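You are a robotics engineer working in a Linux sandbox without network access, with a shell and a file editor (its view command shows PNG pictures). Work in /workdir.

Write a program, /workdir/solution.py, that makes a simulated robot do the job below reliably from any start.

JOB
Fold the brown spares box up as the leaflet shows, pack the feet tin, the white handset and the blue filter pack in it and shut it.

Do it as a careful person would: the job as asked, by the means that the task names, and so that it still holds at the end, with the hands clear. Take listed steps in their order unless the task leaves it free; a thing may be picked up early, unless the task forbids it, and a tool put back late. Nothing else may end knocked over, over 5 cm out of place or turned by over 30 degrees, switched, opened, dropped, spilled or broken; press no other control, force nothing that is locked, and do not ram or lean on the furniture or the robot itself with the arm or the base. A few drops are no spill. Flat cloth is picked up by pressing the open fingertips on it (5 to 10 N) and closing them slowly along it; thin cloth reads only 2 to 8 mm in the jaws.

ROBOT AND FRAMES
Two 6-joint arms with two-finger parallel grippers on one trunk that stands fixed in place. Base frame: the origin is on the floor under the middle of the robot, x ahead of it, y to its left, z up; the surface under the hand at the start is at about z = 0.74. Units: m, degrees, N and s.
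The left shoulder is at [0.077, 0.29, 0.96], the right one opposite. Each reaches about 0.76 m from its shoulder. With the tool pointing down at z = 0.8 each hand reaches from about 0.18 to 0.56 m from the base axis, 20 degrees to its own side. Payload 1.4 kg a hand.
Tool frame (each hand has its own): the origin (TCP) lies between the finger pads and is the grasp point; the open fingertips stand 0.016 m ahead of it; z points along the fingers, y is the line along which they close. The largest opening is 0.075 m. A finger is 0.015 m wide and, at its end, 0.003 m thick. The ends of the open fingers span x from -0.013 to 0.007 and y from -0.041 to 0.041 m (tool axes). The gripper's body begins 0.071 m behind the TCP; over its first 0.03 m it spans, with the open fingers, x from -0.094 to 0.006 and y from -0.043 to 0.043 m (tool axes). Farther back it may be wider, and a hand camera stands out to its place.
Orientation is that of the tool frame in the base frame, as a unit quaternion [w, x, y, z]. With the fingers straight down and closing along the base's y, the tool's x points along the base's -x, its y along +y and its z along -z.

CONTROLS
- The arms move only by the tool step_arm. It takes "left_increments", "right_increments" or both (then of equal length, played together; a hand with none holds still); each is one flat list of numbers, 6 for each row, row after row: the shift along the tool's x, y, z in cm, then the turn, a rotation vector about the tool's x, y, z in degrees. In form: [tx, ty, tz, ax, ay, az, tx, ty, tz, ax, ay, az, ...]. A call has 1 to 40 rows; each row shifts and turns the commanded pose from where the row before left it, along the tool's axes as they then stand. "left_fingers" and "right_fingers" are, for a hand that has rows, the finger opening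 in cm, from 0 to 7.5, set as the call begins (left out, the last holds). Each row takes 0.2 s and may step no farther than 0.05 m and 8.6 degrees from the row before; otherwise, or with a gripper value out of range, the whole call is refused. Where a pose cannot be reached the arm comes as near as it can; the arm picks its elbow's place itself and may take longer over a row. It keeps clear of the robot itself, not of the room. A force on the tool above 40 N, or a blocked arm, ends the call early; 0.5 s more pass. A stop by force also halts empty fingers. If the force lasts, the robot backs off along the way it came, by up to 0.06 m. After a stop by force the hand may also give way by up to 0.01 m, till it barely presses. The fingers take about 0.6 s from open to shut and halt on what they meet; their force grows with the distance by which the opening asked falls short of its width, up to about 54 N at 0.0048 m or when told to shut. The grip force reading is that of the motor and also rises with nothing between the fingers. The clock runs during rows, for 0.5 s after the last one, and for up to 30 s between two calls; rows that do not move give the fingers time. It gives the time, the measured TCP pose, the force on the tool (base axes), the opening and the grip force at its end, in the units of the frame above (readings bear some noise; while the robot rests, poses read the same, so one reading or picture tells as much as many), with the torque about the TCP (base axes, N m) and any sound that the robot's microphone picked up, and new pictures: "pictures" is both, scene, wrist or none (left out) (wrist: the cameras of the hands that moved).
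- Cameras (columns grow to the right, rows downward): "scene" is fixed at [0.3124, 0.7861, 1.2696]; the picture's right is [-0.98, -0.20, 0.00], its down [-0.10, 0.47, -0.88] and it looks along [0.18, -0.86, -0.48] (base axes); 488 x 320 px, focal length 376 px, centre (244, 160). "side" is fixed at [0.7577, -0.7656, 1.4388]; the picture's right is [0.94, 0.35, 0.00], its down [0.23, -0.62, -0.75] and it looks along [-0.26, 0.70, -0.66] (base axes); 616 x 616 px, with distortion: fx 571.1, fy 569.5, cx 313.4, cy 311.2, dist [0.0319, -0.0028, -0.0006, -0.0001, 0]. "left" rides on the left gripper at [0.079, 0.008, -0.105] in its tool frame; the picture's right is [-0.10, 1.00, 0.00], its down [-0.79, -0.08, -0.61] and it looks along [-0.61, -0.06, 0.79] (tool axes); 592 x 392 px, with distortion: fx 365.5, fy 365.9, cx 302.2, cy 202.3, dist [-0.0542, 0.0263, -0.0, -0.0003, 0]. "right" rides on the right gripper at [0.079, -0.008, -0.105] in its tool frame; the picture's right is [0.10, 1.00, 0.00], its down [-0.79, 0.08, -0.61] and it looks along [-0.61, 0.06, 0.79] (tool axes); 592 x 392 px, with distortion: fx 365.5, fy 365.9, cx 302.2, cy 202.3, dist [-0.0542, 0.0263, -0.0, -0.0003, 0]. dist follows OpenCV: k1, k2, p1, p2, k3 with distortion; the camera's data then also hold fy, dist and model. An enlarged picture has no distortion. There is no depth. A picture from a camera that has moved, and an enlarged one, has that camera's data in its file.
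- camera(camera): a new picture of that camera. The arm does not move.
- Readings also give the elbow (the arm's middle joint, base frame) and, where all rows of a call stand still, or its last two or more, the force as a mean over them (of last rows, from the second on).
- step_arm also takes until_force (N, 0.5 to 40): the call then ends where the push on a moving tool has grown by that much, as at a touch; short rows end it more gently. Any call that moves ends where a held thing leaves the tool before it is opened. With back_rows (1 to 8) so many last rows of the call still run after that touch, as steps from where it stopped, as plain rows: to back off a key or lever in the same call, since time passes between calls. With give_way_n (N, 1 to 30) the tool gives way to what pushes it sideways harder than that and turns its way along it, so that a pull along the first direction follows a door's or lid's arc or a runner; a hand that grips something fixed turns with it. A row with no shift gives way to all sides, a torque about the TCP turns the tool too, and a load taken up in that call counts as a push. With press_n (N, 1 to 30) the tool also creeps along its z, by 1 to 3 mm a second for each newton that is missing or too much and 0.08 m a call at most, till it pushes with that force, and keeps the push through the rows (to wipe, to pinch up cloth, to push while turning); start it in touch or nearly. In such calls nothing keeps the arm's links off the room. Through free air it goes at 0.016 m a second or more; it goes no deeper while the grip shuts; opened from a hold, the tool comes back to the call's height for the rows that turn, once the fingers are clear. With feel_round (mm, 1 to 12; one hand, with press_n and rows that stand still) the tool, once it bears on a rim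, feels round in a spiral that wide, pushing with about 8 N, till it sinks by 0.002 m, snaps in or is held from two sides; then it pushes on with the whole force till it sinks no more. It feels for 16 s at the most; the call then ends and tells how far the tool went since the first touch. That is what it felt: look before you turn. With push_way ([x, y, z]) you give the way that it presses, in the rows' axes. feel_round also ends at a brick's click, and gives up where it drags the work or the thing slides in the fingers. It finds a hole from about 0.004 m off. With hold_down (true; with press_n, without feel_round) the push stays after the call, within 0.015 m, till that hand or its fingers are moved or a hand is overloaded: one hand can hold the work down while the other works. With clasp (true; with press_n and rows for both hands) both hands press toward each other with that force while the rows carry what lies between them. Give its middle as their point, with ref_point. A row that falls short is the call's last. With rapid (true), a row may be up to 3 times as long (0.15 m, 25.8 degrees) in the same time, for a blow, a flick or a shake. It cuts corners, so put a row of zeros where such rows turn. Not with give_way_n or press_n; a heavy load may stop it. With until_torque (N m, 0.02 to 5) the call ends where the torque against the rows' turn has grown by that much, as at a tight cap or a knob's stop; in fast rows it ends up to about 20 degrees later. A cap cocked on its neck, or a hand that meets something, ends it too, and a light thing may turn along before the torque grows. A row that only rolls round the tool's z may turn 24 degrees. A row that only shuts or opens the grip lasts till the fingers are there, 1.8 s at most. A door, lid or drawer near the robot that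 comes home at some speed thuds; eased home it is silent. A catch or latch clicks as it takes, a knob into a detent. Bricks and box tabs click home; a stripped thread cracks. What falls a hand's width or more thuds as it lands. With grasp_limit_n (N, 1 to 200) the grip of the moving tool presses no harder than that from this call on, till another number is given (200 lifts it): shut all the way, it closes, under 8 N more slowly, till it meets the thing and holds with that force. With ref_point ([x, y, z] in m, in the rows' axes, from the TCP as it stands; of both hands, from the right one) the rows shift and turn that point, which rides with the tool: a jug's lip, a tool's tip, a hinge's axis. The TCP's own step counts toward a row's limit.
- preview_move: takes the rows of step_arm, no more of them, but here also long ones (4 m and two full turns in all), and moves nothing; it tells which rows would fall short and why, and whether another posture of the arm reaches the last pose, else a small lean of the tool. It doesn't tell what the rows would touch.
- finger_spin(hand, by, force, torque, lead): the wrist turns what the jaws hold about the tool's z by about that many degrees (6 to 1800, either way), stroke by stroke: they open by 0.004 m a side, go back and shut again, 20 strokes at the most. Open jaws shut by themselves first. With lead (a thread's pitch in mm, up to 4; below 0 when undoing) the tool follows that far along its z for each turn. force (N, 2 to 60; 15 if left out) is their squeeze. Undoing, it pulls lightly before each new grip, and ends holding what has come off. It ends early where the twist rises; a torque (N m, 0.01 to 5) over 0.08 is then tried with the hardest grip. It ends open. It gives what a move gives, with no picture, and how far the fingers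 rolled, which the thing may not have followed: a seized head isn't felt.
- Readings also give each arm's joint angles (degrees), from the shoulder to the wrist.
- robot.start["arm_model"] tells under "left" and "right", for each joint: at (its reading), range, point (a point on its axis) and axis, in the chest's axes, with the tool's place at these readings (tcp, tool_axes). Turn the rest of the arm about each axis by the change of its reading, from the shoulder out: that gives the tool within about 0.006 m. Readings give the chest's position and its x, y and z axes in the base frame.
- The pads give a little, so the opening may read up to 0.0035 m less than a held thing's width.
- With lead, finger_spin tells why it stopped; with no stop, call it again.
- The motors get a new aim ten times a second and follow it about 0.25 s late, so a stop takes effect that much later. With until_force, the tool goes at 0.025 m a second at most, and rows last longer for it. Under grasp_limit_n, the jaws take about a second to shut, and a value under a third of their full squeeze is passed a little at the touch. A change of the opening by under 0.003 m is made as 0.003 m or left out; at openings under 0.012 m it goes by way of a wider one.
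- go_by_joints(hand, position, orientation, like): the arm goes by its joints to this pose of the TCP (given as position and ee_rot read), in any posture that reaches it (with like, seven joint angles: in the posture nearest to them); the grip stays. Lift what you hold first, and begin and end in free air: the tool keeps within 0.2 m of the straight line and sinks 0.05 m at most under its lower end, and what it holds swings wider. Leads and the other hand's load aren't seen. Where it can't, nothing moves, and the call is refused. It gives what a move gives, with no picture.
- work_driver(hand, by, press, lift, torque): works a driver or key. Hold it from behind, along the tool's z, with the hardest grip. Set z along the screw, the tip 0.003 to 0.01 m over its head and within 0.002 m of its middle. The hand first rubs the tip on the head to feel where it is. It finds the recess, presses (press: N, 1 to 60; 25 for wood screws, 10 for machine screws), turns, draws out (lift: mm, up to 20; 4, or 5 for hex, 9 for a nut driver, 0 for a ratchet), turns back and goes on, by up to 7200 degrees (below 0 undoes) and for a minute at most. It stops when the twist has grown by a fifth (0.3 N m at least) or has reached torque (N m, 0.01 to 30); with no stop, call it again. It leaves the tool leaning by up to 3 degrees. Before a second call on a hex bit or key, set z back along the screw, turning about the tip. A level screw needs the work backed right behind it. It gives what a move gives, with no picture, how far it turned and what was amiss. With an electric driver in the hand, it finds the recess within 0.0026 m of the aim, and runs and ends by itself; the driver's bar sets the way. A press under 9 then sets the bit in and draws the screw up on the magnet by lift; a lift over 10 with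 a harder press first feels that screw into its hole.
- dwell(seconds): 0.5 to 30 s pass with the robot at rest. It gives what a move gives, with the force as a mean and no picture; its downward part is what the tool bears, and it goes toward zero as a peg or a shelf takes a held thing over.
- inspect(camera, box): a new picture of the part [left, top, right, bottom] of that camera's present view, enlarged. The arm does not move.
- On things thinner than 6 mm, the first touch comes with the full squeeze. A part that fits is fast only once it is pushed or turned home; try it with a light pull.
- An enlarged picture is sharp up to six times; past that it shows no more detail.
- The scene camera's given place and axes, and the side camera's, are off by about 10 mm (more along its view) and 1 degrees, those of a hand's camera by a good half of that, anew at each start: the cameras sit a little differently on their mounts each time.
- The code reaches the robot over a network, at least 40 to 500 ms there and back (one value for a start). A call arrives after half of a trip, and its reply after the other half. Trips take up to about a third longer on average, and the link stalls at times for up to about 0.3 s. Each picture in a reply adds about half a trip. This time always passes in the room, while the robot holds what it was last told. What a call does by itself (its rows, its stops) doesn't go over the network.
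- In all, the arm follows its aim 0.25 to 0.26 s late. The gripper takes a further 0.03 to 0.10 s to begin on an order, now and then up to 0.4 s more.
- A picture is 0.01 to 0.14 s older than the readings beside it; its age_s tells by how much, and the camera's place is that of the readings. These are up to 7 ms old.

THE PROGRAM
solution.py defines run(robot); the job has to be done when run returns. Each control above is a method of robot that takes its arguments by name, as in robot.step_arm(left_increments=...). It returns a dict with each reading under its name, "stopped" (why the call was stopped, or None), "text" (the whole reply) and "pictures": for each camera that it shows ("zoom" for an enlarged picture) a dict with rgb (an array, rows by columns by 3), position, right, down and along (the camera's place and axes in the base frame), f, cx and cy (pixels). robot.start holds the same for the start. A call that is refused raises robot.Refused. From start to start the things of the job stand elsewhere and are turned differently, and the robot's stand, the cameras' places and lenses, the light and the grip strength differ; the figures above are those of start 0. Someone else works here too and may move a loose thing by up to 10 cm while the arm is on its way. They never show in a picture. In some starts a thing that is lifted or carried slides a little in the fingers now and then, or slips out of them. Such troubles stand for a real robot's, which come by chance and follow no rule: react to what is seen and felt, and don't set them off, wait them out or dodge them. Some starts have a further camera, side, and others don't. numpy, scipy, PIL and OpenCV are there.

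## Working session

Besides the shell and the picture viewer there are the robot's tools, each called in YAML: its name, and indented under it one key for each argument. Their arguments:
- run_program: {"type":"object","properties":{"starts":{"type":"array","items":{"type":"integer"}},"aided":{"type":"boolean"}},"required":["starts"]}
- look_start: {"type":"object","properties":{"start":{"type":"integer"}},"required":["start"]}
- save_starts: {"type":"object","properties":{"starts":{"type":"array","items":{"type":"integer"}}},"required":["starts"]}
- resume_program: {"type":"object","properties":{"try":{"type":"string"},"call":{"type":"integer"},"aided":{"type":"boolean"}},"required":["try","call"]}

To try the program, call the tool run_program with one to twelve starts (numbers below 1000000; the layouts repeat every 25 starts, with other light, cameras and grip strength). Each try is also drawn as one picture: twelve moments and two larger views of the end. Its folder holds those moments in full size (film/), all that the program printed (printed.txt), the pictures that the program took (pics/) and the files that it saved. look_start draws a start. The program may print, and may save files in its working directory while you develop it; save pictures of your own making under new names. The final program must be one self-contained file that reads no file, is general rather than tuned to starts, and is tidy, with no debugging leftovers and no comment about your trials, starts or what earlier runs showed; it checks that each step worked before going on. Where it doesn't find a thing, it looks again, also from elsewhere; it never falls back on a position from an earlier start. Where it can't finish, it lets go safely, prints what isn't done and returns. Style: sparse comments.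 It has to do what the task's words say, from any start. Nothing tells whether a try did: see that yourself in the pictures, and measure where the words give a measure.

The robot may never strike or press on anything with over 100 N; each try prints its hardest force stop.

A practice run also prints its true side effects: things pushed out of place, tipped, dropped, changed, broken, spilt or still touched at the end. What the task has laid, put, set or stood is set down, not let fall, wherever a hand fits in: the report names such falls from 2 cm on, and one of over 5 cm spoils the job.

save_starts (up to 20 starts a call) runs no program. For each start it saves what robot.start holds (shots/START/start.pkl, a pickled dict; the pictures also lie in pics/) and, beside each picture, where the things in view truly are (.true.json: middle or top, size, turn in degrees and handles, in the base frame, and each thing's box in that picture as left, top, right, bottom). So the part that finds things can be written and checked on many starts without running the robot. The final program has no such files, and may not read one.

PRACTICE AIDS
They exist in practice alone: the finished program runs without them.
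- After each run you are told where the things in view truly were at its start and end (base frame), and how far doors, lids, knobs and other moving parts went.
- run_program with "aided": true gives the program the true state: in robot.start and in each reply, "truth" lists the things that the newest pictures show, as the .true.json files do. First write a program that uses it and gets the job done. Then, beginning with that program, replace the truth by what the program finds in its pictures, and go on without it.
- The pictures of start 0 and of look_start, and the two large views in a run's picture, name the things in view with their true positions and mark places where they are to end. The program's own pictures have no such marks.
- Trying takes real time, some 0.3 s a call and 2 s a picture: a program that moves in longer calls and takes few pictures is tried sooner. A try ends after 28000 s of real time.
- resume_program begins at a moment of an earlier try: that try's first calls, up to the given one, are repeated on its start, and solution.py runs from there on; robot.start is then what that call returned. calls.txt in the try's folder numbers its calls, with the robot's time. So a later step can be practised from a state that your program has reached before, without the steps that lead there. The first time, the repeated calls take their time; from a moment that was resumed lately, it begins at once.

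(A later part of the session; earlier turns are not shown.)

```bash
cd /workdir; ls runs/068_start128 runs/068_start134; ls runs/068_start128/pics | wc -l; head -5 runs/068_start128/calls.txt | cut -c1-300; sed -n 1,140p src/70_fold.py
```

```text
runs/068_start128:
calls.txt
film
film.png
pics
printed.txt
solution.py

runs/068_start134:
calls.txt
film
film.png
pics
printed.txt
solution.py
196
1 1.0 s go_by_joints
2 2.2 s go_by_joints
3 5.8 s step_arm
4 9.7 s step_arm
5 14.8 s step_arm


# ---------------------------------------------------------------- folding

class Folder(Mover):
    """The single moves that fold the box."""

    def crease_frame(self, name):
        """Axes on a crease that lies on the table: x out along its panel, y along the crease."""
        panel = PANELS[name]
        out = cross(UP, panel.axis)[:2]
        return self.box.frame.sub(*panel.hinge[:2], out, (0, 1) if out[0] else (-1, 0))

    def pinch(self, name, length, along, top, pitch=(-20, 0, 20, 10), inside=48, headings=(90, -90)):
        """One fingertip presses just inside a crease while the other lifts the panel by its edge."""
        arms, frame, angle = self.arms, self.crease_frame(name), self.box.angles[name]
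        if name == "inner":
            frame, angle = frame.sub(-RIDGE / 2, 0, (1, 0), (0, 1)), angle + self.box.angles["ridge"]

        def stages(c):
            poses = [frame.pose(-back, c.y, z, c.heading, roll, c.pitch, width / 2, (0, 0, -press))
                     for back, z, roll, width, press in ((17, 80, 0, 75, 0), (22, 3, -2, 75, 20),
                                                         (22, 3, 33, 55, 25), (inside, 3, 33, 15, 25))]
            return [{c.hand: (poses, 75)}]

        nearest = self.back_hand if PANELS[name].parent == "lid" else self.front_hand
        c = self.plan(stages, hand={nearest: 0, other(nearest): 1}, heading=dict.fromkeys(headings, 0),
                      y=along, pitch=pitch)
        hand = c.hand

        def pose(tip, roll, width, press=0.0, share=1.0):
            return frame.pose(*tip, c.heading, roll, c.pitch, width / 2, (0, 0, -press), share)

        def inner_tip():
            p, R = arms.pose(hand)
            closing = R[:, 1] * np.sign(R[:, 1] @ frame.axes[:, 0])
            return np.r_[frame.local(p - closing * arms.opening(hand) / 2000)[:2], floor + CARD]

        def span(roll):
            rise = length * sind(angle) + back * sind(roll) - (back + edge) * sind(first)
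            return back * cosd(roll) + np.sqrt(max(length ** 2 - rise ** 2, 0)) + CARD / 2 * sind(angle)

        flat, steep = angle < 10, angle > 50
        floor = 6 * abs(sind(c.pitch))
        edge = max(length * cosd(angle), 0) + CARD / 2 * sind(angle)
        tip = vec(-min(69 - edge, 22 if flat else inside), c.y, floor + 1)
        overhang = frame.at(edge, c.y)[0] < self.table.edge - 0.006
        first = 2 if steep else -2 - flat * max(self.retries % 4, 3 * overhang)
        last, grip = 27 if flat or name == "inner" else 33, 17 + self.retries if flat else 12
        wide = min(edge + 31, 75) if flat else 75
        arms.travel({hand: pose(tip + (5, 0, 80), first, wide)}, fingers=wide, rest=0)
        self.go(hand, pose(tip + (5, 0, 10), first, wide))
        self.go(hand, pose(tip, first, wide), step=0.004)
        press = pose(tip, first, wide, 20, 0.1 if flat else 1.0 if steep else 0.7)[2]
        arms.bear(hand, press)
        tip = inner_tip()
        arms.bear(hand, press, pose(tip, first, edge - tip[0]), rest=2, fingers=edge - tip[0] - 9, grasp_limit_n=grip)
        for _ in range(3):
            if angle < 20 and arms.grip(hand) < 0.7 * grip:
                self.squeeze(hand, arms.opening(hand) - 6, grip)
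        tip, back = inner_tip(), arms.opening(hand) - edge
        try:
            for rolls in np.array_split(np.linspace(first, last, 6)[1:], 1 if angle < 25 else 2):
                self.go(hand, *[pose(tip, roll, span(roll) - 3, 25) for roll in rolls], turn=8,
                        fingers=span(rolls[-1]) - 6, holding=True)
            least = max(back * sind(top) / sind(top - last) + 4, 12)
            while angle >= 25 and arms.opening(hand) > least + 3:
                before = arms.opening(hand)
                width = max(before - 9, least)
                self.go(hand, pose(tip, last, width, 25), fingers=width, holding=True)
                if arms.opening(hand) > before - 3:
                    break
        except Hindered:
            tip = inner_tip()
        widths = np.linspace(arms.opening(hand), 75, 4)[1:]
        for roll, width, press in zip((0.65 * last, 0.3 * last, 0), widths, (17, 17, 8)):
            self.go(hand, pose(tip, roll, width, press), fingers=width, turn=8, rest=0)
        self.go(hand, pose(tip, 0, 75), pose(tip + 12 * UP, 0, 75), pose(tip + 80 * UP, 0, 75), rest=0)

    def push_side(self, k, depth=None):
        """Pushes a raised side inward; given a depth, right over and down to it, to set its crease."""
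        frame, angle = self.crease_frame(("side", k)), self.box.angles["side", k]
        if depth:
            sweep = [(80, 1), (100, 3), (120, 4), (135, 5)]
            presses = [(142, 10), (146, 14), (148, 17), (152, 20), (154, 23), (157, 25), (160, 27), (160, 30)]
        else:
            sweep, presses = [(75, 0), (90, 1)], []

        def pose(c, a, push=0.0):
            x, z = polar(38, a) + polar(3, a - 90) + (0, 2)
            fx, fz = polar(push, min(a + 100, 258))
            return frame.pose(x, c.y, z, c.heading, c.lean, c.pitch, push=(fx, 0, fz))

        def start(c, z):
            return frame.pose(WALL * cosd(angle) + 17, c.y, z, c.heading, c.lean, c.pitch)

        # Two fingertips on the lid keep the box from turning.
        c = self.plan_held(lambda c: ([start(c, 85), start(c, 22), pose(c, *(sweep + presses)[-1])], 0),
                           press=min(22 + 3 * self.retries, 28), spread={65: 0}, hold_heading={180: 0},
                           hold_y=(170, 185, 240, 3), hold_lean_y={0: 0}, hand={self.front_hand: 0},
                           heading={90: 0, -90: 0}, y=(-35, -20, 0, 2), lean=(-20, -15, 20, 8), pitch=(-10, 0, 20, 8))
        self.begin_held(c, start(c, 85), 0)
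        self.go(c.hand, start(c, 22), rest=0)
        self.go(c.hand, *[pose(c, a, push) for a, push in sweep], step=0.006)
        for a, push in presses:
            self.go(c.hand, pose(c, a, push), rest=2)
            if frame.local(self.arms.pose(c.hand)[0])[2] < depth:
                break
        self.go(c.hand, *[pose(c, a) for a, _ in (sweep + presses[:1])[::-1]], pose(c, 65),
                raised(pose(c, 65), 0.06), step=0.015, rest=0)

    def spread_sides(self):
        """Nudges both sides outward, so that the lid's wings will pass inside them."""
        frame = self.box.frame

        def poses(c):
            return [frame.pose(x, c.y, z, c.heading, c.lean_x, c.lean_y, push=(push, 0, 0))
                    for x, z, push in ((-55, 90, 0), (-55, 35, 0), (-86, 35, -1), (-55, 35, 0), (55, 35, 0),
                                       (86, 35, 1), (55, 35, 0), (55, 100, 0))]

        c = self.plan_held(lambda c: (poses(c), 0), hold_y=(160, 185, 230, 3), hand={self.front_hand: 0},
                           heading={90: 0, -90: 0}, y=(-20, 0, 15, 2), lean_x=(-15, 0, 15, 8), lean_y=(-10, 0, 20, 8))
        self.begin_held(c, poses(c)[0], 0)
        self.go(c.hand, *poses(c)[1:3], step=0.012, rest=2)
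        self.go(c.hand, *poses(c)[3:6], step=0.015, rest=2)
        self.go(c.hand, *poses(c)[6:], rest=0)

    def sweep_ear(self, k, end, top):
        """Sweeps an ear round to an angle; from nearly flat against its side it springs back square."""
        frame = self.box.frame.sub(k * HALF, end * EAR_HINGE, (-k, 0), (0, end))
        slant, angle = 40 * cosd(self.box.angles["side", k]), self.box.angles["ear", k, end]
        angle = angle if angle > 30 else min(angle, -18)
        radius = 36 if end == BACK else 42

        def pose(c, a, gap=0.0, push=0.0):
            heading, normal = c.heading + c.turn * a, polar(1, -a)
            finger = frame.local(finger_points(frame.pose(0, 0, 24, heading, c.lean_x, c.lean_y), 0))
            lead = (finger[finger[:, 2] < WALL + 1, :2] @ normal).max() + CARD / 2 + gap
            x, y = polar(radius, 90 - a) - lead * normal - (slant, 0)
            return frame.pose(x, y, 24, heading, c.lean_x, c.lean_y, push=(*(push * normal), 0))
```

View /workdir/runs/068_start128/film.png

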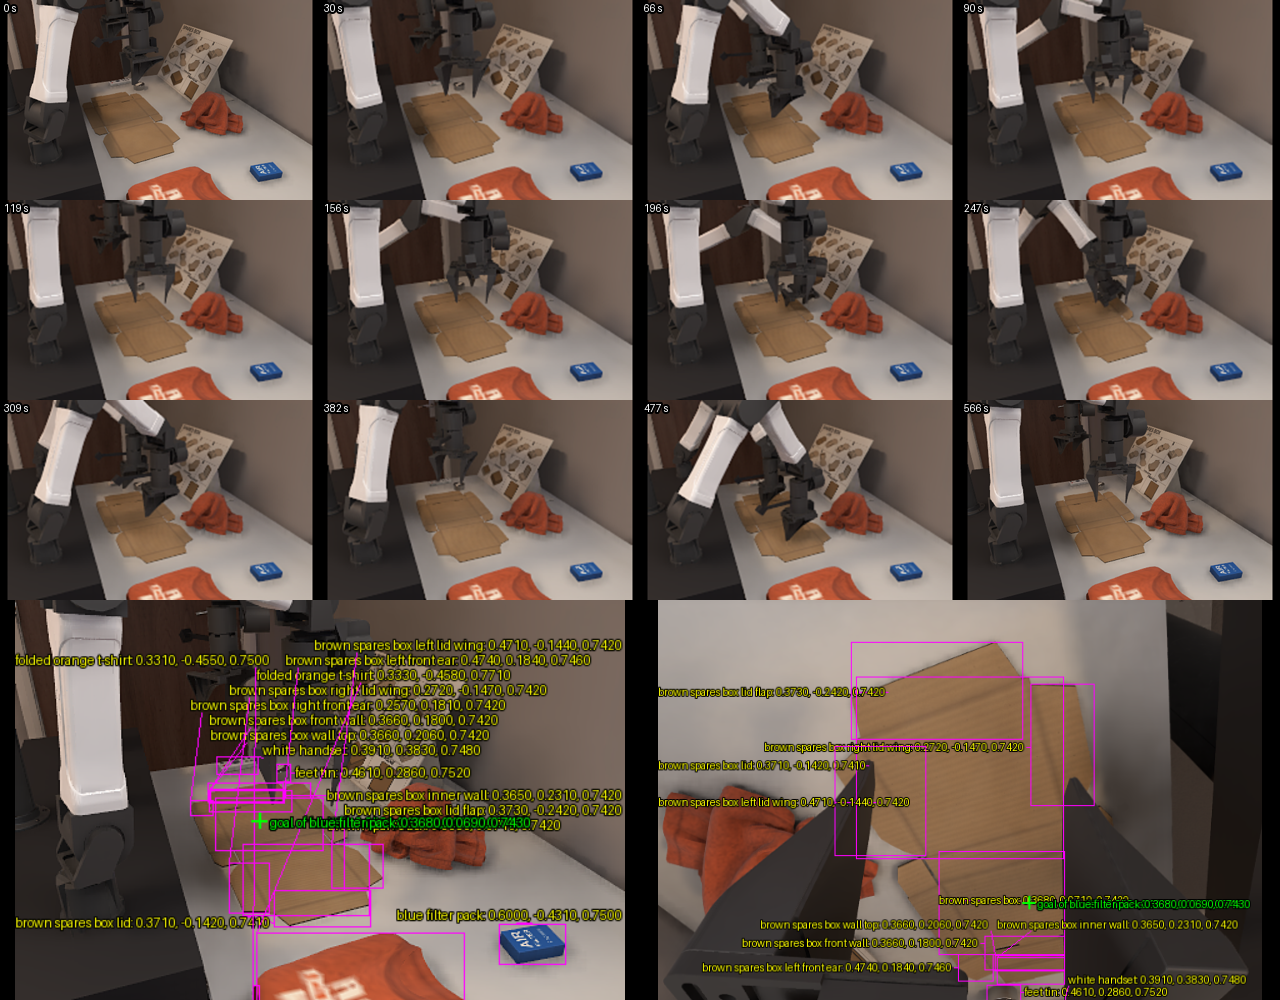

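View /workdir/runs/068_start134/film.png

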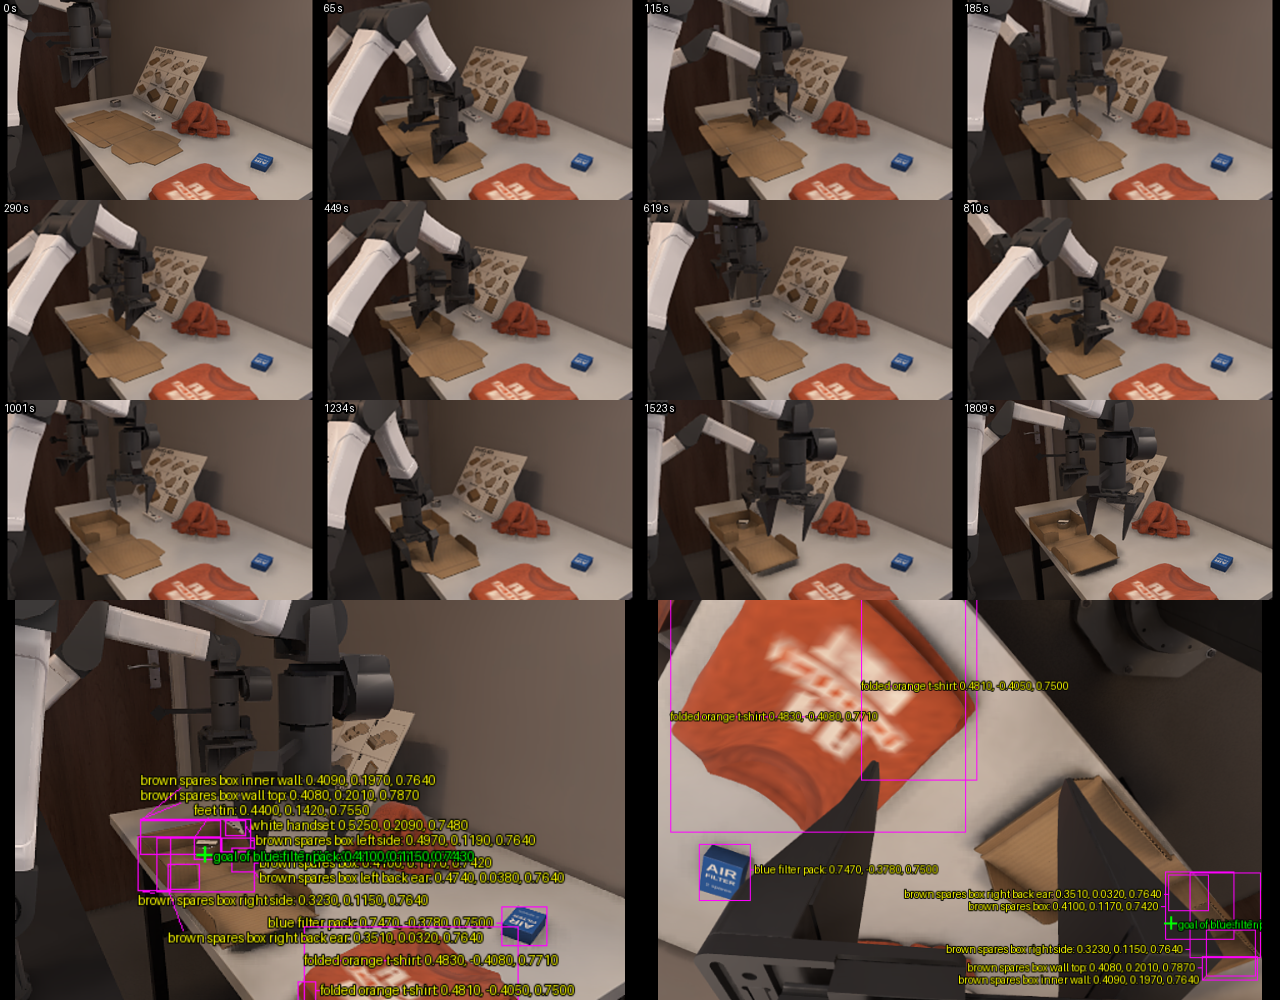

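```bash
cd /workdir; cat tools/mont.py; ls runs/068_start134/pics | grep png | tail -32 | tr '\n' ' '; echo; ls runs/068_start128/pics | grep png | tail -72 | tr '\n' ' '; sed -n 14,130p runs/068_start128/calls.txt | tr '\n' ';' | cut -c1-2500
```

```text
import sys
from PIL import Image, ImageDraw
def mont(files,out,cols,scale=1.0,labels=None):
    ims=[Image.open(f).convert('RGB') if isinstance(f,str) else Image.fromarray(f) for f in files]
    w=int(max(i.width for i in ims)*scale);h=int(max(i.height for i in ims)*scale)
    rows=(len(ims)+cols-1)//cols
    M=Image.new('RGB',(w*cols,h*rows))
    for k,i in enumerate(ims):
        i=i.resize((int(i.width*scale),int(i.height*scale)),Image.LANCZOS)
        d=ImageDraw.Draw(i); t=labels[k] if labels else (files[k][-30:] if isinstance(files[k],str) else str(k))
        d.rectangle([0,0,6*len(t)+4,12],fill=(0,0,0)); d.text((2,1),t,fill=(255,255,0))
        M.paste(i,((k%cols)*w,(k//cols)*h))
    M.save(out)
if __name__=='__main__':
    mont(sys.argv[4:],sys.argv[1],int(sys.argv[2]),float(sys.argv[3]))
897_right.png 898_left.png 898_right.png 902_left.png 903_left.png 904_left.png 909_left.png 909_right.png 910_left.png 910_right.png 914_left.png 915_left.png 916_left.png 921_left.png 921_right.png 922_left.png 922_right.png 926_left.png 927_left.png 928_left.png 933_left.png 933_right.png 934_left.png 934_right.png 939_left.png 940_left.png 941_left.png 946_left.png 946_right.png 947_left.png 947_right.png 951_left.png 
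020_left.png 020_right.png 021_left.png 021_right.png 030_left.png 030_right.png 032_left.png 032_right.png 053_left.png 053_right.png 054_left.png 054_right.png 058_left.png 058_right.png 060_left.png 060_right.png 063_left.png 063_right.png 065_left.png 065_right.png 068_left.png 068_right.png 070_left.png 070_right.png 091_left.png 091_right.png 092_left.png 092_right.png 115_left.png 115_right.png 116_left.png 116_right.png 134_left.png 134_right.png 135_left.png 135_right.png 157_left.png 157_right.png 158_left.png 158_right.png 167_left.png 167_right.png 168_left.png 168_right.png 195_left.png 195_right.png 196_left.png 196_right.png 199_left.png 199_right.png 201_left.png 201_right.png 218_left.png 218_right.png 219_left.png 219_right.png 241_left.png 241_right.png 242_left.png 242_right.png 251_left.png 251_right.png 252_left.png 252_right.png 269_left.png 269_right.png 270_left.png 270_right.png 291_left.png 291_right.png 293_left.png 293_right.png 14 47.6 s step_arm;15 51.2 s step_arm;16 66.2 s step_arm;17 67.8 s step_arm;18 70.7 s step_arm;19 73.3 s step_arm;20 75.6 s step_arm;21 80.0 s step_arm;22 83.2 s step_arm;23 85.1 s go_by_joints;24 86.3 s go_by_joints;25 90.4 s step_arm;26 92.5 s step_arm;27 94.4 s step_arm;28 97.6 s step_arm;29 99.3 s step_arm;30 102.0 s step_arm;31 103.5 s step_arm;32 104.9 s step_arm;33 106.3 s step_arm;34 108.3 s step_arm;35 109.8 s step_arm;36 111.5 s step_arm;37 112.9 s step_arm;38 115.5 s step_arm;39 118.7 s step_arm;40 120.8 s go_by_joints;41 122.0 s go_by_joints;42 125.8 s step_arm;43 128.8 s step_arm;44 131.0 s go_by_joints;45 132.3 s go_by_joints;46 136.0 s step_arm;47 139.1 s step_arm;48 141.1 s go_by_joints;49 142.4 s go_by_joints;50 146.0 s step_arm;51 149.0 s step_arm;52 151.1 s go_by_joints;53 152.4 s go_by_joints;54 156.5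 s step_arm;55 158.8 s step_arm;56 160.3 s step_arm;57 162.0 s step_arm;58 163.3 s step_arm;59 165.0 s step_arm;60 166.3 s step_arm;61 167.9 s step_arm;62 169.4 s step_arm;63 171.0 s step_arm;64 172.4 s step_arm;65 174.1 s step_arm;66 175.4 s step_arm;67 176.8 s go_by_joints;68 178.0 s go_by_joints;69 181.5 s step_arm;70 184.6 s step_arm;71 186.8 s go_by_joints;72 188.0 s go_by_joints;73 192.0 s step_arm;74 194.1 s step_arm;75 195.9 s step_arm;76 199.0 s step_arm;77 200.5 s step_arm;78 202.6 s step_arm;79 204.7 s step_arm;80 206.7 s step_arm;81 209.3 s step_arm;82 210.9 s step_arm;83 212.5 s step_arm;84 213.9 s step_arm;85 215.8 s step_arm;86 217.3 s step_arm;87 218.8 s step_arm;88 220.2 s step_arm;89 223.7 s step_arm;90 226.8 s step_arm;91 228.9 s go_by_joints;92 230.2 s go_by_joints;93 234.2 s step_arm;94 236.2 s step_arm;95 238.1 s step_arm;96 241.1 s step_arm;97 242.8 s step_arm;98 245.4 s step_arm;99 246.9 s step_arm;100 248.3 s step_arm;101 249.7 s step_arm;102 251.8 s step_arm;103 253.3 s step_arm;104 254.9 s step_arm;105 256.4 s step_arm;106 259.1 s step_arm;107 262.3 s step_arm;108 264.4 s go_by_joints;109 265.7 s go_by_joints;110 269.8 s step_arm;111 271.6 s step_arm;112 273.4 s step_arm;113 276.5 s step_arm;114 278.1 s step_arm;115 280.5 s step_arm;116 282.2 s step_arm;117 283.5 s step_arm;118 284.9 s step_arm;119 286.4 s step_arm;120 287.9 s step_arm;121 289.3 s step_arm;122 291.3 s step_arm;123 292.7 s step_arm;124 294.4 s step_arm;125 295.8 s step_arm;126 298.6 s step_arm;127 301.6 s step_arm;128 303.8 s go_by_joints;129 304.9 s go_by_joints;130 308.9 s step_arm;
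```

```bash
cd /workdir; cat src/55_table.py
```

```text
# ---------------------------------------------------------------- the table and the loose things

def level_grid(low, high, step, z):
    x, y = np.mgrid[low[0]:high[0]:step, low[1]:high[1]:step]
    return np.stack([x, y, np.full_like(x, z)], -1)


def spacing(grid):
    return grid[1, 0, 0] - grid[0, 0, 0]


def blur(image, spread):
    return cv2.GaussianBlur(image, (0, 0), spread)


def mosaic(views, points, seen_in):
    """The mean of what the views show at the points, by how sharply each sees them, and that weight."""
    total, weights = 0.0, 1e-6
    for view in views:
        eye = view.place()[0]
        clear = np.float32(view.sample(view.clear, view.pixels(points)) > 0.99)
        weight = clear * (0.3 * (eye[2] - TABLE) / ((points - eye) ** 2).sum(-1)) ** 2
        total, weights = total + weight * seen_in(view, points, clear), weights + weight
    return np.float32(total / weights), weights


def signed_distance(mask):
    outside, inside = (cv2.distanceTransform(np.uint8(m), cv2.DIST_L2, 5) for m in (~mask, mask))
    return np.minimum(outside, 999) - inside


class Table:
    """A map of the table's top and of the cloth that lies about on it."""

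    LOW, HIGH, CELL = vec(0.1, -0.65), vec(0.85, 0.6), 0.003

    def __init__(self, views):
        self.points = level_grid(self.LOW, self.HIGH, self.CELL, TABLE)
        light, _ = mosaic(views, self.points, lambda v, p, _: v.sample(v.colours, v.pixels(p))[..., 0])
        x, y = self.points[:, 0, 0], self.points[0, :, 1]
        profile = np.median(light[x < 0.45][:, np.abs(y) < 0.25], axis=1)
        self.edge = x[1 + np.argmax(profile[2:] - profile[:-2])]
        top, _ = mosaic(views, self.points, lambda v, p, _: v.sample(v.table + v.card + v.cloth, v.pixels(p)))
        top = cv2.morphologyEx(np.uint8(top > 0.6), cv2.MORPH_CLOSE, np.ones((25, 25))) > 0
        self.inland = self.CELL * signed_distance(~top | (x < self.edge)[:, None])
        self.cloth = np.zeros(top.shape, bool)
        self.update(views, True)

    def update(self, views, stirred):
        """Maps the cloth anew; it can have spread only to where it was stirred."""
        cloth, weight = mosaic(views, self.points, lambda v, p, _: v.sample(v.cloth, v.pixels(p + 0.007 * UP)))
        cloth = np.uint8(np.where(weight > 0.1, (cloth > 0.75) & (self.cloth | stirred), self.cloth))
        outlines = cv2.findContours(cv2.morphologyEx(cloth, cv2.MORPH_OPEN, np.ones((3, 3))),
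                                    cv2.RETR_EXTERNAL, cv2.CHAIN_APPROX_SIMPLE)[0]
        self.cloth = cv2.drawContours(0 * cloth, [o for o in outlines if cv2.contourArea(o) > 40], -1, 1, -1) > 0
        self.off_cloth = self.CELL * signed_distance(self.cloth)
        tops = (self.points + np.clip(0.015 - self.off_cloth, 0, 0.06)[..., None] * UP)[::5, ::5]
        self.heaps = tops[self.off_cloth[::5, ::5] < -0.008]

    def off(self, *groups):
        """A map of the distance from the convex hulls of groups of points."""
        covered = np.zeros(self.cloth.shape, np.uint8)
        for points in groups:
            cells = np.int32(((points[:, 1::-1] - self.LOW[::-1]) / self.CELL).round())
            cv2.fillConvexPoly(covered, cv2.convexHull(cells), 1)
        return self.CELL * signed_distance(covered > 0)

    def at(self, field, points):
        cells = np.clip(((points[..., :2] - self.LOW) / self.CELL).round(), 0, np.subtract(field.shape, 1))
        return field[tuple(np.moveaxis(cells.astype(int), -1, 0))]


class Thing:
    """Something to be packed. Its axes are u along it and v across, in mm; slot is its place in the box."""

    symmetry, round, grip = 180, False, 20

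    def __init__(self):
        self.place, self.packed, self.doubts = None, False, 0

    def pattern(self, u, v):
        """The look of the top, and where that counts."""
        raise NotImplementedError

    def seen_in(self, view, points, clear):
        """The local contrast at the height of the top, and where the colour could be this thing's."""
        light, warm, _ = self.top_view(view, points)
        spread = 0.03 / spacing(points)
        mean = blur(light * clear, spread) / (blur(clear, spread) + 1e-4)
        return np.stack([light - mean, band(warm, -0.3, 0.24, 0.1)])

    def top_view(self, view, points):
        return view.sample(view.colours, view.pixels(points + UP * self.size[2] / 1000)).transpose(2, 0, 1)

    def likeness(self, layers, pattern, mask):
        """How like this thing the picture is round each of its cells."""
        image, likely = layers
        pattern = pattern[0] - (pattern[0] * mask).sum()
        spread = cv2.filter2D(image ** 2, -1, mask) - cv2.filter2D(image, -1, mask) ** 2 + 0.06 ** 2
        fit = cv2.filter2D(image, -1, pattern * mask) / np.sqrt(spread * (pattern ** 2 * mask).sum())
        return fit * cv2.filter2D(likely, -1, mask)

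    def match(self, views, table, centre, reach, step, turns):
        half = int(np.hypot(*self.size[:2]) / 2000 / step + 0.008 / step)
        points = level_grid(centre - reach - half * step, centre + reach + half * step, step, TABLE)
        layers, weight = mosaic(views, points, self.seen_in)
        covered = np.float32(np.minimum(weight / 0.03, 1) * (table.at(table.inland, points) > -0.012))
        x, y = 1000 * step * (np.mgrid[-3 * half - 1:3 * half + 2, -3 * half - 1:3 * half + 2] / 3)
        best = (0.0, None)
        for turn in turns:
            parts = self.pattern(x * cosd(turn) + y * sind(turn), y * cosd(turn) - x * sind(turn))
            *pattern, mask = (cv2.resize(np.float32(part), None, fx=1 / 3, fy=1 / 3, interpolation=cv2.INTER_AREA)
                              for part in parts)
            mask /= mask.sum()
            score = self.likeness(layers, pattern, mask) * cv2.filter2D(covered, -1, mask) ** 2
            score *= (np.abs(points[..., :2] - centre) < reach).all(-1)
            cell = np.unravel_index(np.argmax(score), score.shape)
            if score[cell] > best[0]:
                best = score[cell], vec(*points[cell][:2], turn)
        return best

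    def find(self, views, table, reach=None, least=0.62):
        """Looks for it on the whole table or round its last place, which is kept if it is not seen."""
        if not views:
            return False
        area = (self.place[:2], reach) if reach else (vec(0.48, 0), vec(0.34, 0.58))
        score, place = self.match(views, table, *area, 0.0025, range(0, self.symmetry, 9))
        if score > 0.6 * least:
            fine = 0 * place[2:] if self.round else np.arange(-7.5, 8, 1.5)
            score, place = self.match(views, table, place[:2], 0.01, 0.001, place[2] + fine)
        if score > least:
            self.place = place
        return score > least

    def frame(self, place=None):
        x, y, turn = self.place if place is None else place
        axes = rot(2, np.radians(turn))
        return Frame(vec(x, y, TABLE), axes[:, 0], axes[:, 1])

    def corners(self):
        return vec((1, 1, 2), (1, -1, 2), (-1, -1, 2), (-1, 1, 2)) / 2

    def outline(self, place=None):
        """Points round its top."""
        corners = self.frame(place).world(self.corners() * self.size)
        return np.concatenate(np.linspace(corners, np.roll(corners, 1, 0), 4, endpoint=False))


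class Tin(Thing):
    """Its top mirrors the room in any shade, so it is known by its rim."""

    name, size, slot = "feet tin", vec(55, 55, 24), (-30, -25, 0)
    round, symmetry = True, 1

    def pattern(self, u, v):
        radius, angle = np.hypot(u, v), np.arctan2(v, u)
        arcs = [(np.abs(radius - 27.3) < 1) & (np.cos(angle - middle) > 0.96) for middle in np.radians(range(0, 360, 30))]
        return *[arc * wave(2 * angle) / arc.mean() for arc in arcs for wave in (np.cos, np.sin)], radius < 29

    def seen_in(self, view, points, clear):
        """The edges, as vectors at twice the angle of their direction, and where the colour could be its own."""
        step, (light, warm, green) = spacing(points), self.top_view(view, points)
        gx, gy = np.gradient([blur(layer, 0.0006 / step) for layer in (light, 2 * warm)], step, axis=(1, 2))
        xx, yy, xy = (blur((a * b).sum(0), 0.0008 / step) for a, b in ((gx, gx), (gy, gy), (gx, gy)))
        likely = band(warm, -0.4, 0.6, 0.2) * band(green, -0.25, 9, 0.1)
        return np.stack([*np.divide([xx - yy, 2 * xy], xx + yy + 8 ** 2), likely])

    def likeness(self, layers, pattern, mask):
        arcs = [sum(cv2.filter2D(layer, -1, part) for layer, part in zip(layers[:2], pattern[i:])) / mask.size
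                for i in range(0, len(pattern), 2)]
        return (np.mean(arcs, 0) - 0.6 * np.std(arcs, 0)) * cv2.filter2D(layers[2], -1, mask)

    def corners(self):
        return np.array([(*polar(0.5, angle), 1) for angle in range(0, 360, 30)])


class Handset(Thing):
    name, size, slot = "white handset", vec(115, 38, 17), (0, 43, 0)
    symmetry = 360

    def pattern(self, u, v):
        keys = np.min([np.hypot(u - at, np.abs(v) - 9) for at in (-43.5, -29.5, -15.5, 42.5)], axis=0)
        return (keys > 4.3) & (np.hypot(u - 10.5, v) > 11), (np.abs(u) < 53) & (np.abs(v) < 16)


class Pack(Thing):
    name, size, slot = "blue filter pack", vec(70, 45, 20), (41, -27, 90)
    grip = 9

    def pattern(self, u, v):
        beyond = np.maximum(np.abs(u) - 35, np.abs(v) - 22.5)
        return beyond < 0, beyond < 7

    def seen_in(self, view, points, clear):
        """What is blue both at the height of its top and of its foot is its plan."""
        letters = np.ones((2 * int(0.004 / spacing(points)) + 1,) * 2)
        blue = [cv2.morphologyEx(band(view.sample(view.colours, view.pixels(points + UP * z))[..., 1], -9, -0.6, 0.45),
                                 cv2.MORPH_CLOSE, letters) for z in (0, self.size[2] / 1000)]
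        return np.stack([np.minimum(*blue), np.ones_like(clear)])
```

```bash
cd /workdir; P=runs/068_start134/pics; python3 tools/mont.py /tmp/a.png 3 0.75 $P/926_left.png $P/927_left.png $P/928_left.png $P/939_left.png $P/940_left.png $P/941_left.png; P=runs/068_start128/pics; python3 tools/mont.py /tmp/b.png 3 0.75 $P/020_left.png $P/053_left.png $P/058_left.png $P/115_left.png $P/199_left.png $P/291_left.png $P/053_right.png $P/115_right.png $P/293_right.png; ls runs/068_start134/pics | grep png | awk -F_ '{printf "%s%s ",$1,substr($2,1,1)}' | cut -c1-4000 | tail -c 1500; cat runs/068_start128/printed.txt
```

```text
000l 000r 000s 000s 003l 003r 004l 004r 006l 006r 007l 007r 009l 009r 010l 010r 012l 012r 013l 013r 015l 015r 016l 016r 018l 018r 019l 019r 021l 021r 029l 029r 031l 031r 051l 051r 052l 052r 072l 072r 073l 073r 096l 096r 097l 097r 116l 116r 117l 117r 135l 135r 136l 136r 158l 158r 159l 159r 181l 181r 182l 182r 205l 205r 207l 207r 223l 223r 224l 224r 241l 241r 242l 242r 259l 259r 260l 260r 276l 276r 277l 277r 294l 294r 295l 295r 312l 312r 313l 313r 330l 330r 332l 332r 350l 350r 351l 351r 368l 368r 370l 370r 386l 386r 387l 387r 405l 405r 406l 406r 424l 424r 425l 425r 441l 441r 442l 442r 460l 460r 461l 461r 489l 489r 490l 490r 529l 529r 530l 530r 545l 545r 546l 546r 563l 563r 564l 564r 581l 581r 582l 582r 599l 599r 600l 600r 618l 618r 619l 619r 639l 639r 640l 640r 656l 656r 657l 657r 677l 677r 678l 678r 697l 697r 698l 698r 718l 718r 719l 719r 739l 739r 740l 740r 759l 759r 760l 760r 776l 776r 777l 777r 780l 780r 781l 781r 785l 786l 788l 798l 798r 799l 799r 803l 804l 810l 810r 811l 811r 815l 816l 817l 823l 823r 824l 824r 828l 829l 830l 835l 835r 836l 836r 840l 841l 842l 847l 847r 848l 848r 852l 853l 854l 860l 860r 861l 861r 865l 866l 867l 872l 872r 873l 873r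 877l 878l 879l 884l 884r 885l 885r 889l 890l 891l 897l 897r 898l 898r 902l 903l 904l 909l 909r 910l 910r 914l 915l 916l 921l 921r 922l 922r 926l 927l 928l 933l 933r 934l 934r 939l 940l 941l 946l 946r 947l 947r 951l 
Done: finding the box.
Done: freeing it.
raising a side: a pose is out of the left hand's reach
raising a side: a pose is out of the left hand's reach
raising a side: a pose is out of the left hand's reach
raising a side: stopped in row 5 (left hand): the force on the tool passed its limit at 40 N (the readings are from after the stop); the commanded pose is now the measured one
raising a side: a pose is out of the left hand's reach
Gave up: raising a side. Not done: folding the sides up, turning the ears in, locking the front wall, folding the lid's wings and flap, packing, shutting the lid.
```

View /tmp/a.png

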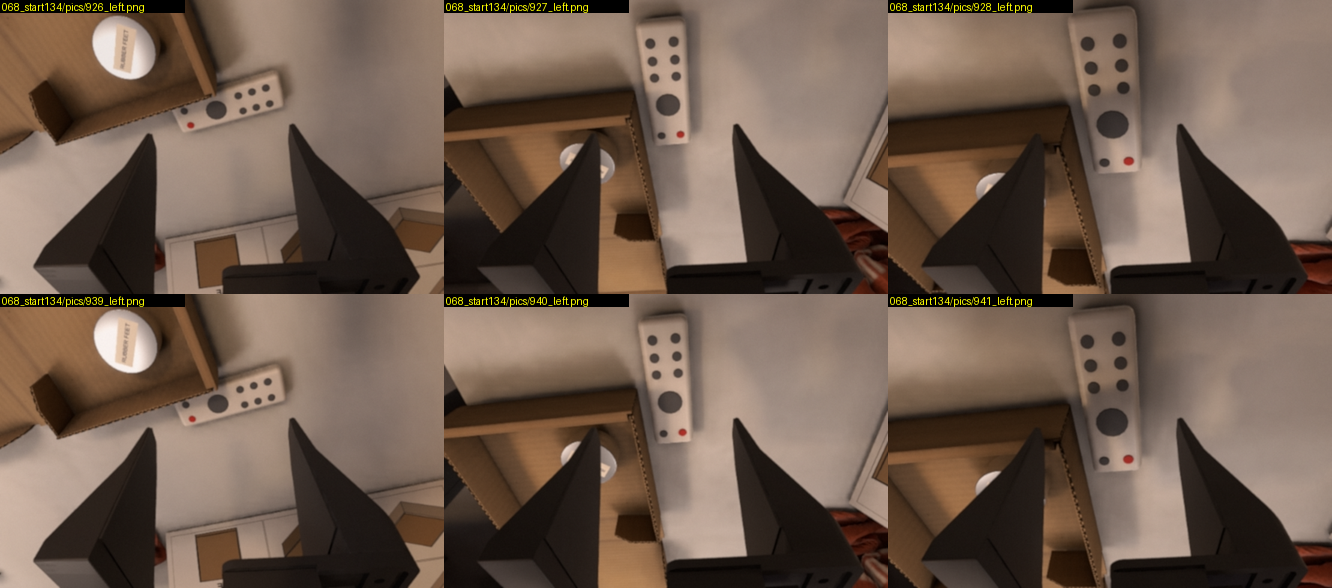

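View /tmp/b.png

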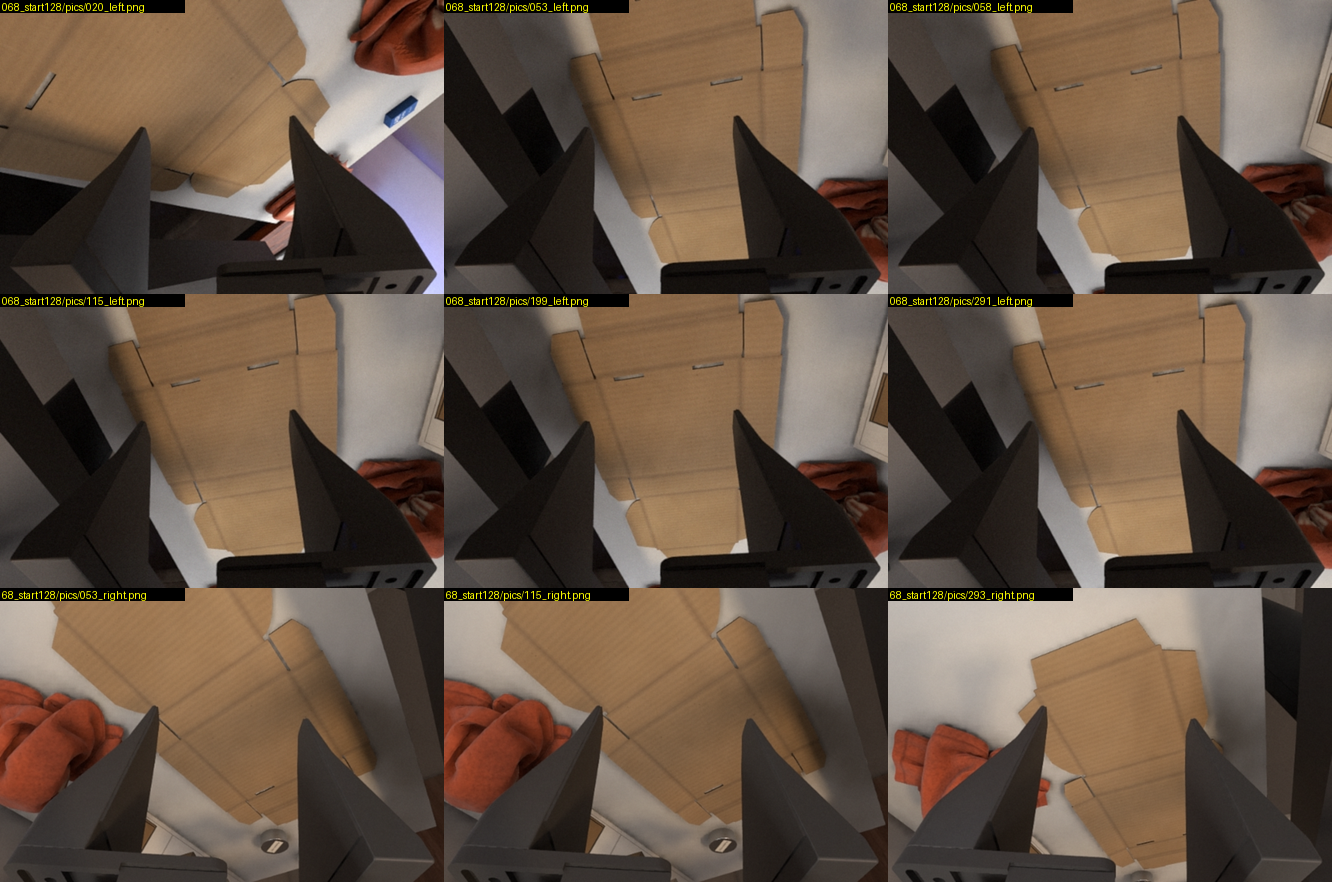

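```bash
cd /workdir; cat src/40_box.py; grep -n "def rim" -A6 src/50_sight.py; sed -n 120,160p exp/dev.py
```

```text
# ---------------------------------------------------------------- the box
# Box axes, in mm from the middle of its base: y toward the lid, x toward the robot.

NEAR, FAR, BACK, FRONT = 1, -1, 1, -1
HALF, WALL, RIDGE, INNER, LID, FLAP, WING = 86.5, 45.1, 6.7, 44.0, 163.0, 36.7, 36.8
CARD, EAR_HINGE, WING_HINGE = 3.0, 83.2, 82.1


class Panel:
    """A convex piece of the blank, with points along its rim."""

    def __init__(self, parent, hinge, out, corners):
        self.parent, self.hinge, self.axis = parent, vec(*hinge, 0), cross(vec(*out, 0), UP)
        self.corners = np.array([vec(*c, 0) for c in corners])
        sides = np.roll(self.corners, -1, 0) - self.corners
        normals = np.array([unit(cross(side, UP)) for side in sides])
        self.normals = normals * np.sign(normals[0] @ (self.corners[0] - self.corners.mean(0)))
        self.offsets = (self.normals * self.corners).sum(1)
        counts = (np.linalg.norm(sides, axis=1) / 5).astype(int)
        rim = [(corner + side * (i + 0.8) / (count + 0.6), normal)
               for corner, side, normal, count in zip(self.corners, sides, self.normals, counts)
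               for i in range(count)]
        self.rim, self.outward = np.array(rim).transpose(1, 0, 2)


def make_panels():
    def strip(parent, y, length, near_width, far_width):
        corners = [(-near_width, y), (near_width, y), (far_width, y + length), (-far_width, y + length)]
        return Panel(parent, (0, y), (0, np.sign(length)), corners)

    panels = {"base": strip(None, -HALF, 2 * HALF, HALF, HALF),
              "front": strip("base", -HALF, -WALL, 88, 88),
              "ridge": strip("front", -HALF - WALL, -RIDGE, 84, 84),
              "inner": strip("ridge", -HALF - WALL - RIDGE, -INNER, 83.5, 80.8),
              "back": strip("base", HALF, WALL, HALF, HALF),
              "lid": strip("back", HALF + WALL, LID, WING_HINGE, WING_HINGE),
              "flap": strip("lid", HALF + WALL + LID, FLAP, 76.8, 65.4)}
    wing = [(WING_HINGE, 137.8), (96.3, 142.7), (107.3, 157), (118.9, 178), (118.9, 273.7), (WING_HINGE, 288)]
    for k in (NEAR, FAR):
        side = [(HALF, -EAR_HINGE), (HALF + WALL, -EAR_HINGE), (HALF + WALL, EAR_HINGE), (HALF, EAR_HINGE)]
        panels["side", k] = Panel("base", (k * HALF, 0), (k, 0), np.multiply(side, (k, 1)))
        panels["wing", k] = Panel("lid", (k * WING_HINGE, 0), (k, 0), np.multiply(wing, (k, 1)))
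        tab = [(31.5, -182.3), (63.5, -182.3), (63.5, -185), (31.5, -185)]
        panels["tab", k] = Panel("inner", tab[0], (0, -1), np.multiply(tab, (k, 1)))
        for end, tip in ((FRONT, 143.2), (BACK, 135.1)):
            ear = [(89.9, EAR_HINGE), (129.7, EAR_HINGE), (129.7, tip - 19.3), (119.6, tip), (89.9, tip)]
            panels["ear", k, end] = Panel(("side", k), (0, end * EAR_HINGE), (0, end),
                                          np.multiply(ear, (k, end)))
    return panels


PANELS = make_panels()


def box_frame(x, y, heading, mirror):
    """The box's axes when its lid lies toward heading (in radians)."""
    along = rot(2, heading)[:, 0]
    return Frame(vec(x, y, TABLE), mirror * cross(along, UP), along)


def carried_by(names):
    """These panels and all that hang on them."""
    names = list(names)
    for name, panel in PANELS.items():
        if panel.parent in names and name not in names:
            names.append(name)
    return names


def foldable(name, angle):
    """Whether a crease can come to rest at this angle."""
    return (-55 if name[0] == "ear" else -2) <= angle <= (115 if name[0] == "ear" or name == "inner" else 100)


class Shape:
    """The blank with its creases folded by the given angles."""

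    def __init__(self, angles):
        self.places = {}
        for name, panel in PANELS.items():
            R, t = self.places.get(panel.parent, (np.eye(3), UP * CARD / 2))
            turn = exp_rot(np.radians(angles[name]) * panel.axis)
            self.places[name] = R @ turn, t + R @ (panel.hinge - turn @ panel.hinge)

    def rim(self, names=PANELS):
        """Rim points, their outward directions and their panels' normals."""
        parts = []
        for name in names:
            (R, t), panel = self.places[name], PANELS[name]
            parts.append([panel.rim @ R.T + t, panel.outward @ R.T, 0 * panel.rim + R[:, 2]])
        return np.concatenate(parts, axis=1)

    def depth(self, eye, points):
        """How far beyond each point the line of sight first meets the card."""
        nearest = np.full(len(points), np.inf)
        for name, (R, t) in self.places.items():
            origin, rays = (eye - t) @ R, (points - eye) @ R
            share = -origin[2] / (rays[:, 2] + 1e-9)
            hits = origin + share[:, None] * rays
            inside = (hits @ PANELS[name].normals.T < PANELS[name].offsets + 1).all(1) & (share > 0)
            nearest = np.where(inside, np.minimum(nearest, share), nearest)
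        return (nearest - 1) * np.linalg.norm(points - eye, axis=1)

    def outline(self, eye, names=PANELS):
        """Rim points as seen from eye, the way out from each, and which lie against table or card."""
        points, outward, normals = self.rim(names)
        aside = np.cross(np.cross(normals, outward), eye - points)
        aside *= (np.sign((aside * outward).sum(1)) / np.linalg.norm(aside, axis=1))[:, None]
        points = points + CARD / 2 * normals * np.sign((aside * normals).sum(1))[:, None]
        probes = np.concatenate([points + 1.5 * aside, points + 4.5 * aside])
        beyond = self.depth(eye, probes).reshape(2, -1).min(0)
        return points, aside, np.isinf(beyond), np.isfinite(beyond) & (beyond > 6)
146:    def rim(self, place=None):
147-        frame = self.frame if place is None else box_frame(*place, self.mirror)
148-        return frame.world(Shape(self.angles).rim()[0][::3])
149-
150-    def search(self, views, shift, turn, names=PANELS):
151-        """Tries places up to shift (m) and turn (degrees) away, coarsely first."""
152-        shape = Shape(self.angles)
        return c
    def go(s,hand,*poses,**k):
        super().go(hand,*poses,**k);f=[x for x in traceback.extract_stack() if x.name in opt('TRACE',())]
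        if f: B=s.box.frame;print(' ',s.n(),f[0].name[:5],hand[0],B.local(s.arms.pose(hand)[0]).round(),'w%.0f'%s.arms.opening(hand),np.round(s.arms.reading[hand+'_force']@B.axes),s.true())
def run(robot):
    J=Dev(robot);t=time.process_time();t0=time.strftime('%H:%M')
    try: body(J)
    except Failed as e: print('FAILED',e)
    except Exception: print(''.join(l+'\n' for l in traceback.format_exc().splitlines() if l.startswith('  File') or not l.startswith(' '))[-400:])
    finally:
        pickle.dump(J.marks,open('marks.pkl','wb'));pickle.dump(J.R.log,open('log.pkl','wb'));pickle.dump(dict(shots=J.shots,looks=J.looks,balances=J.balances,cal=J.arms.cal,tf=J.tf),open('looks.pkl','wb'));print('end',t0,time.strftime('%H:%M'),J.n(),'cpu %.0f'%(time.process_time()-t),J.true('e'))
```

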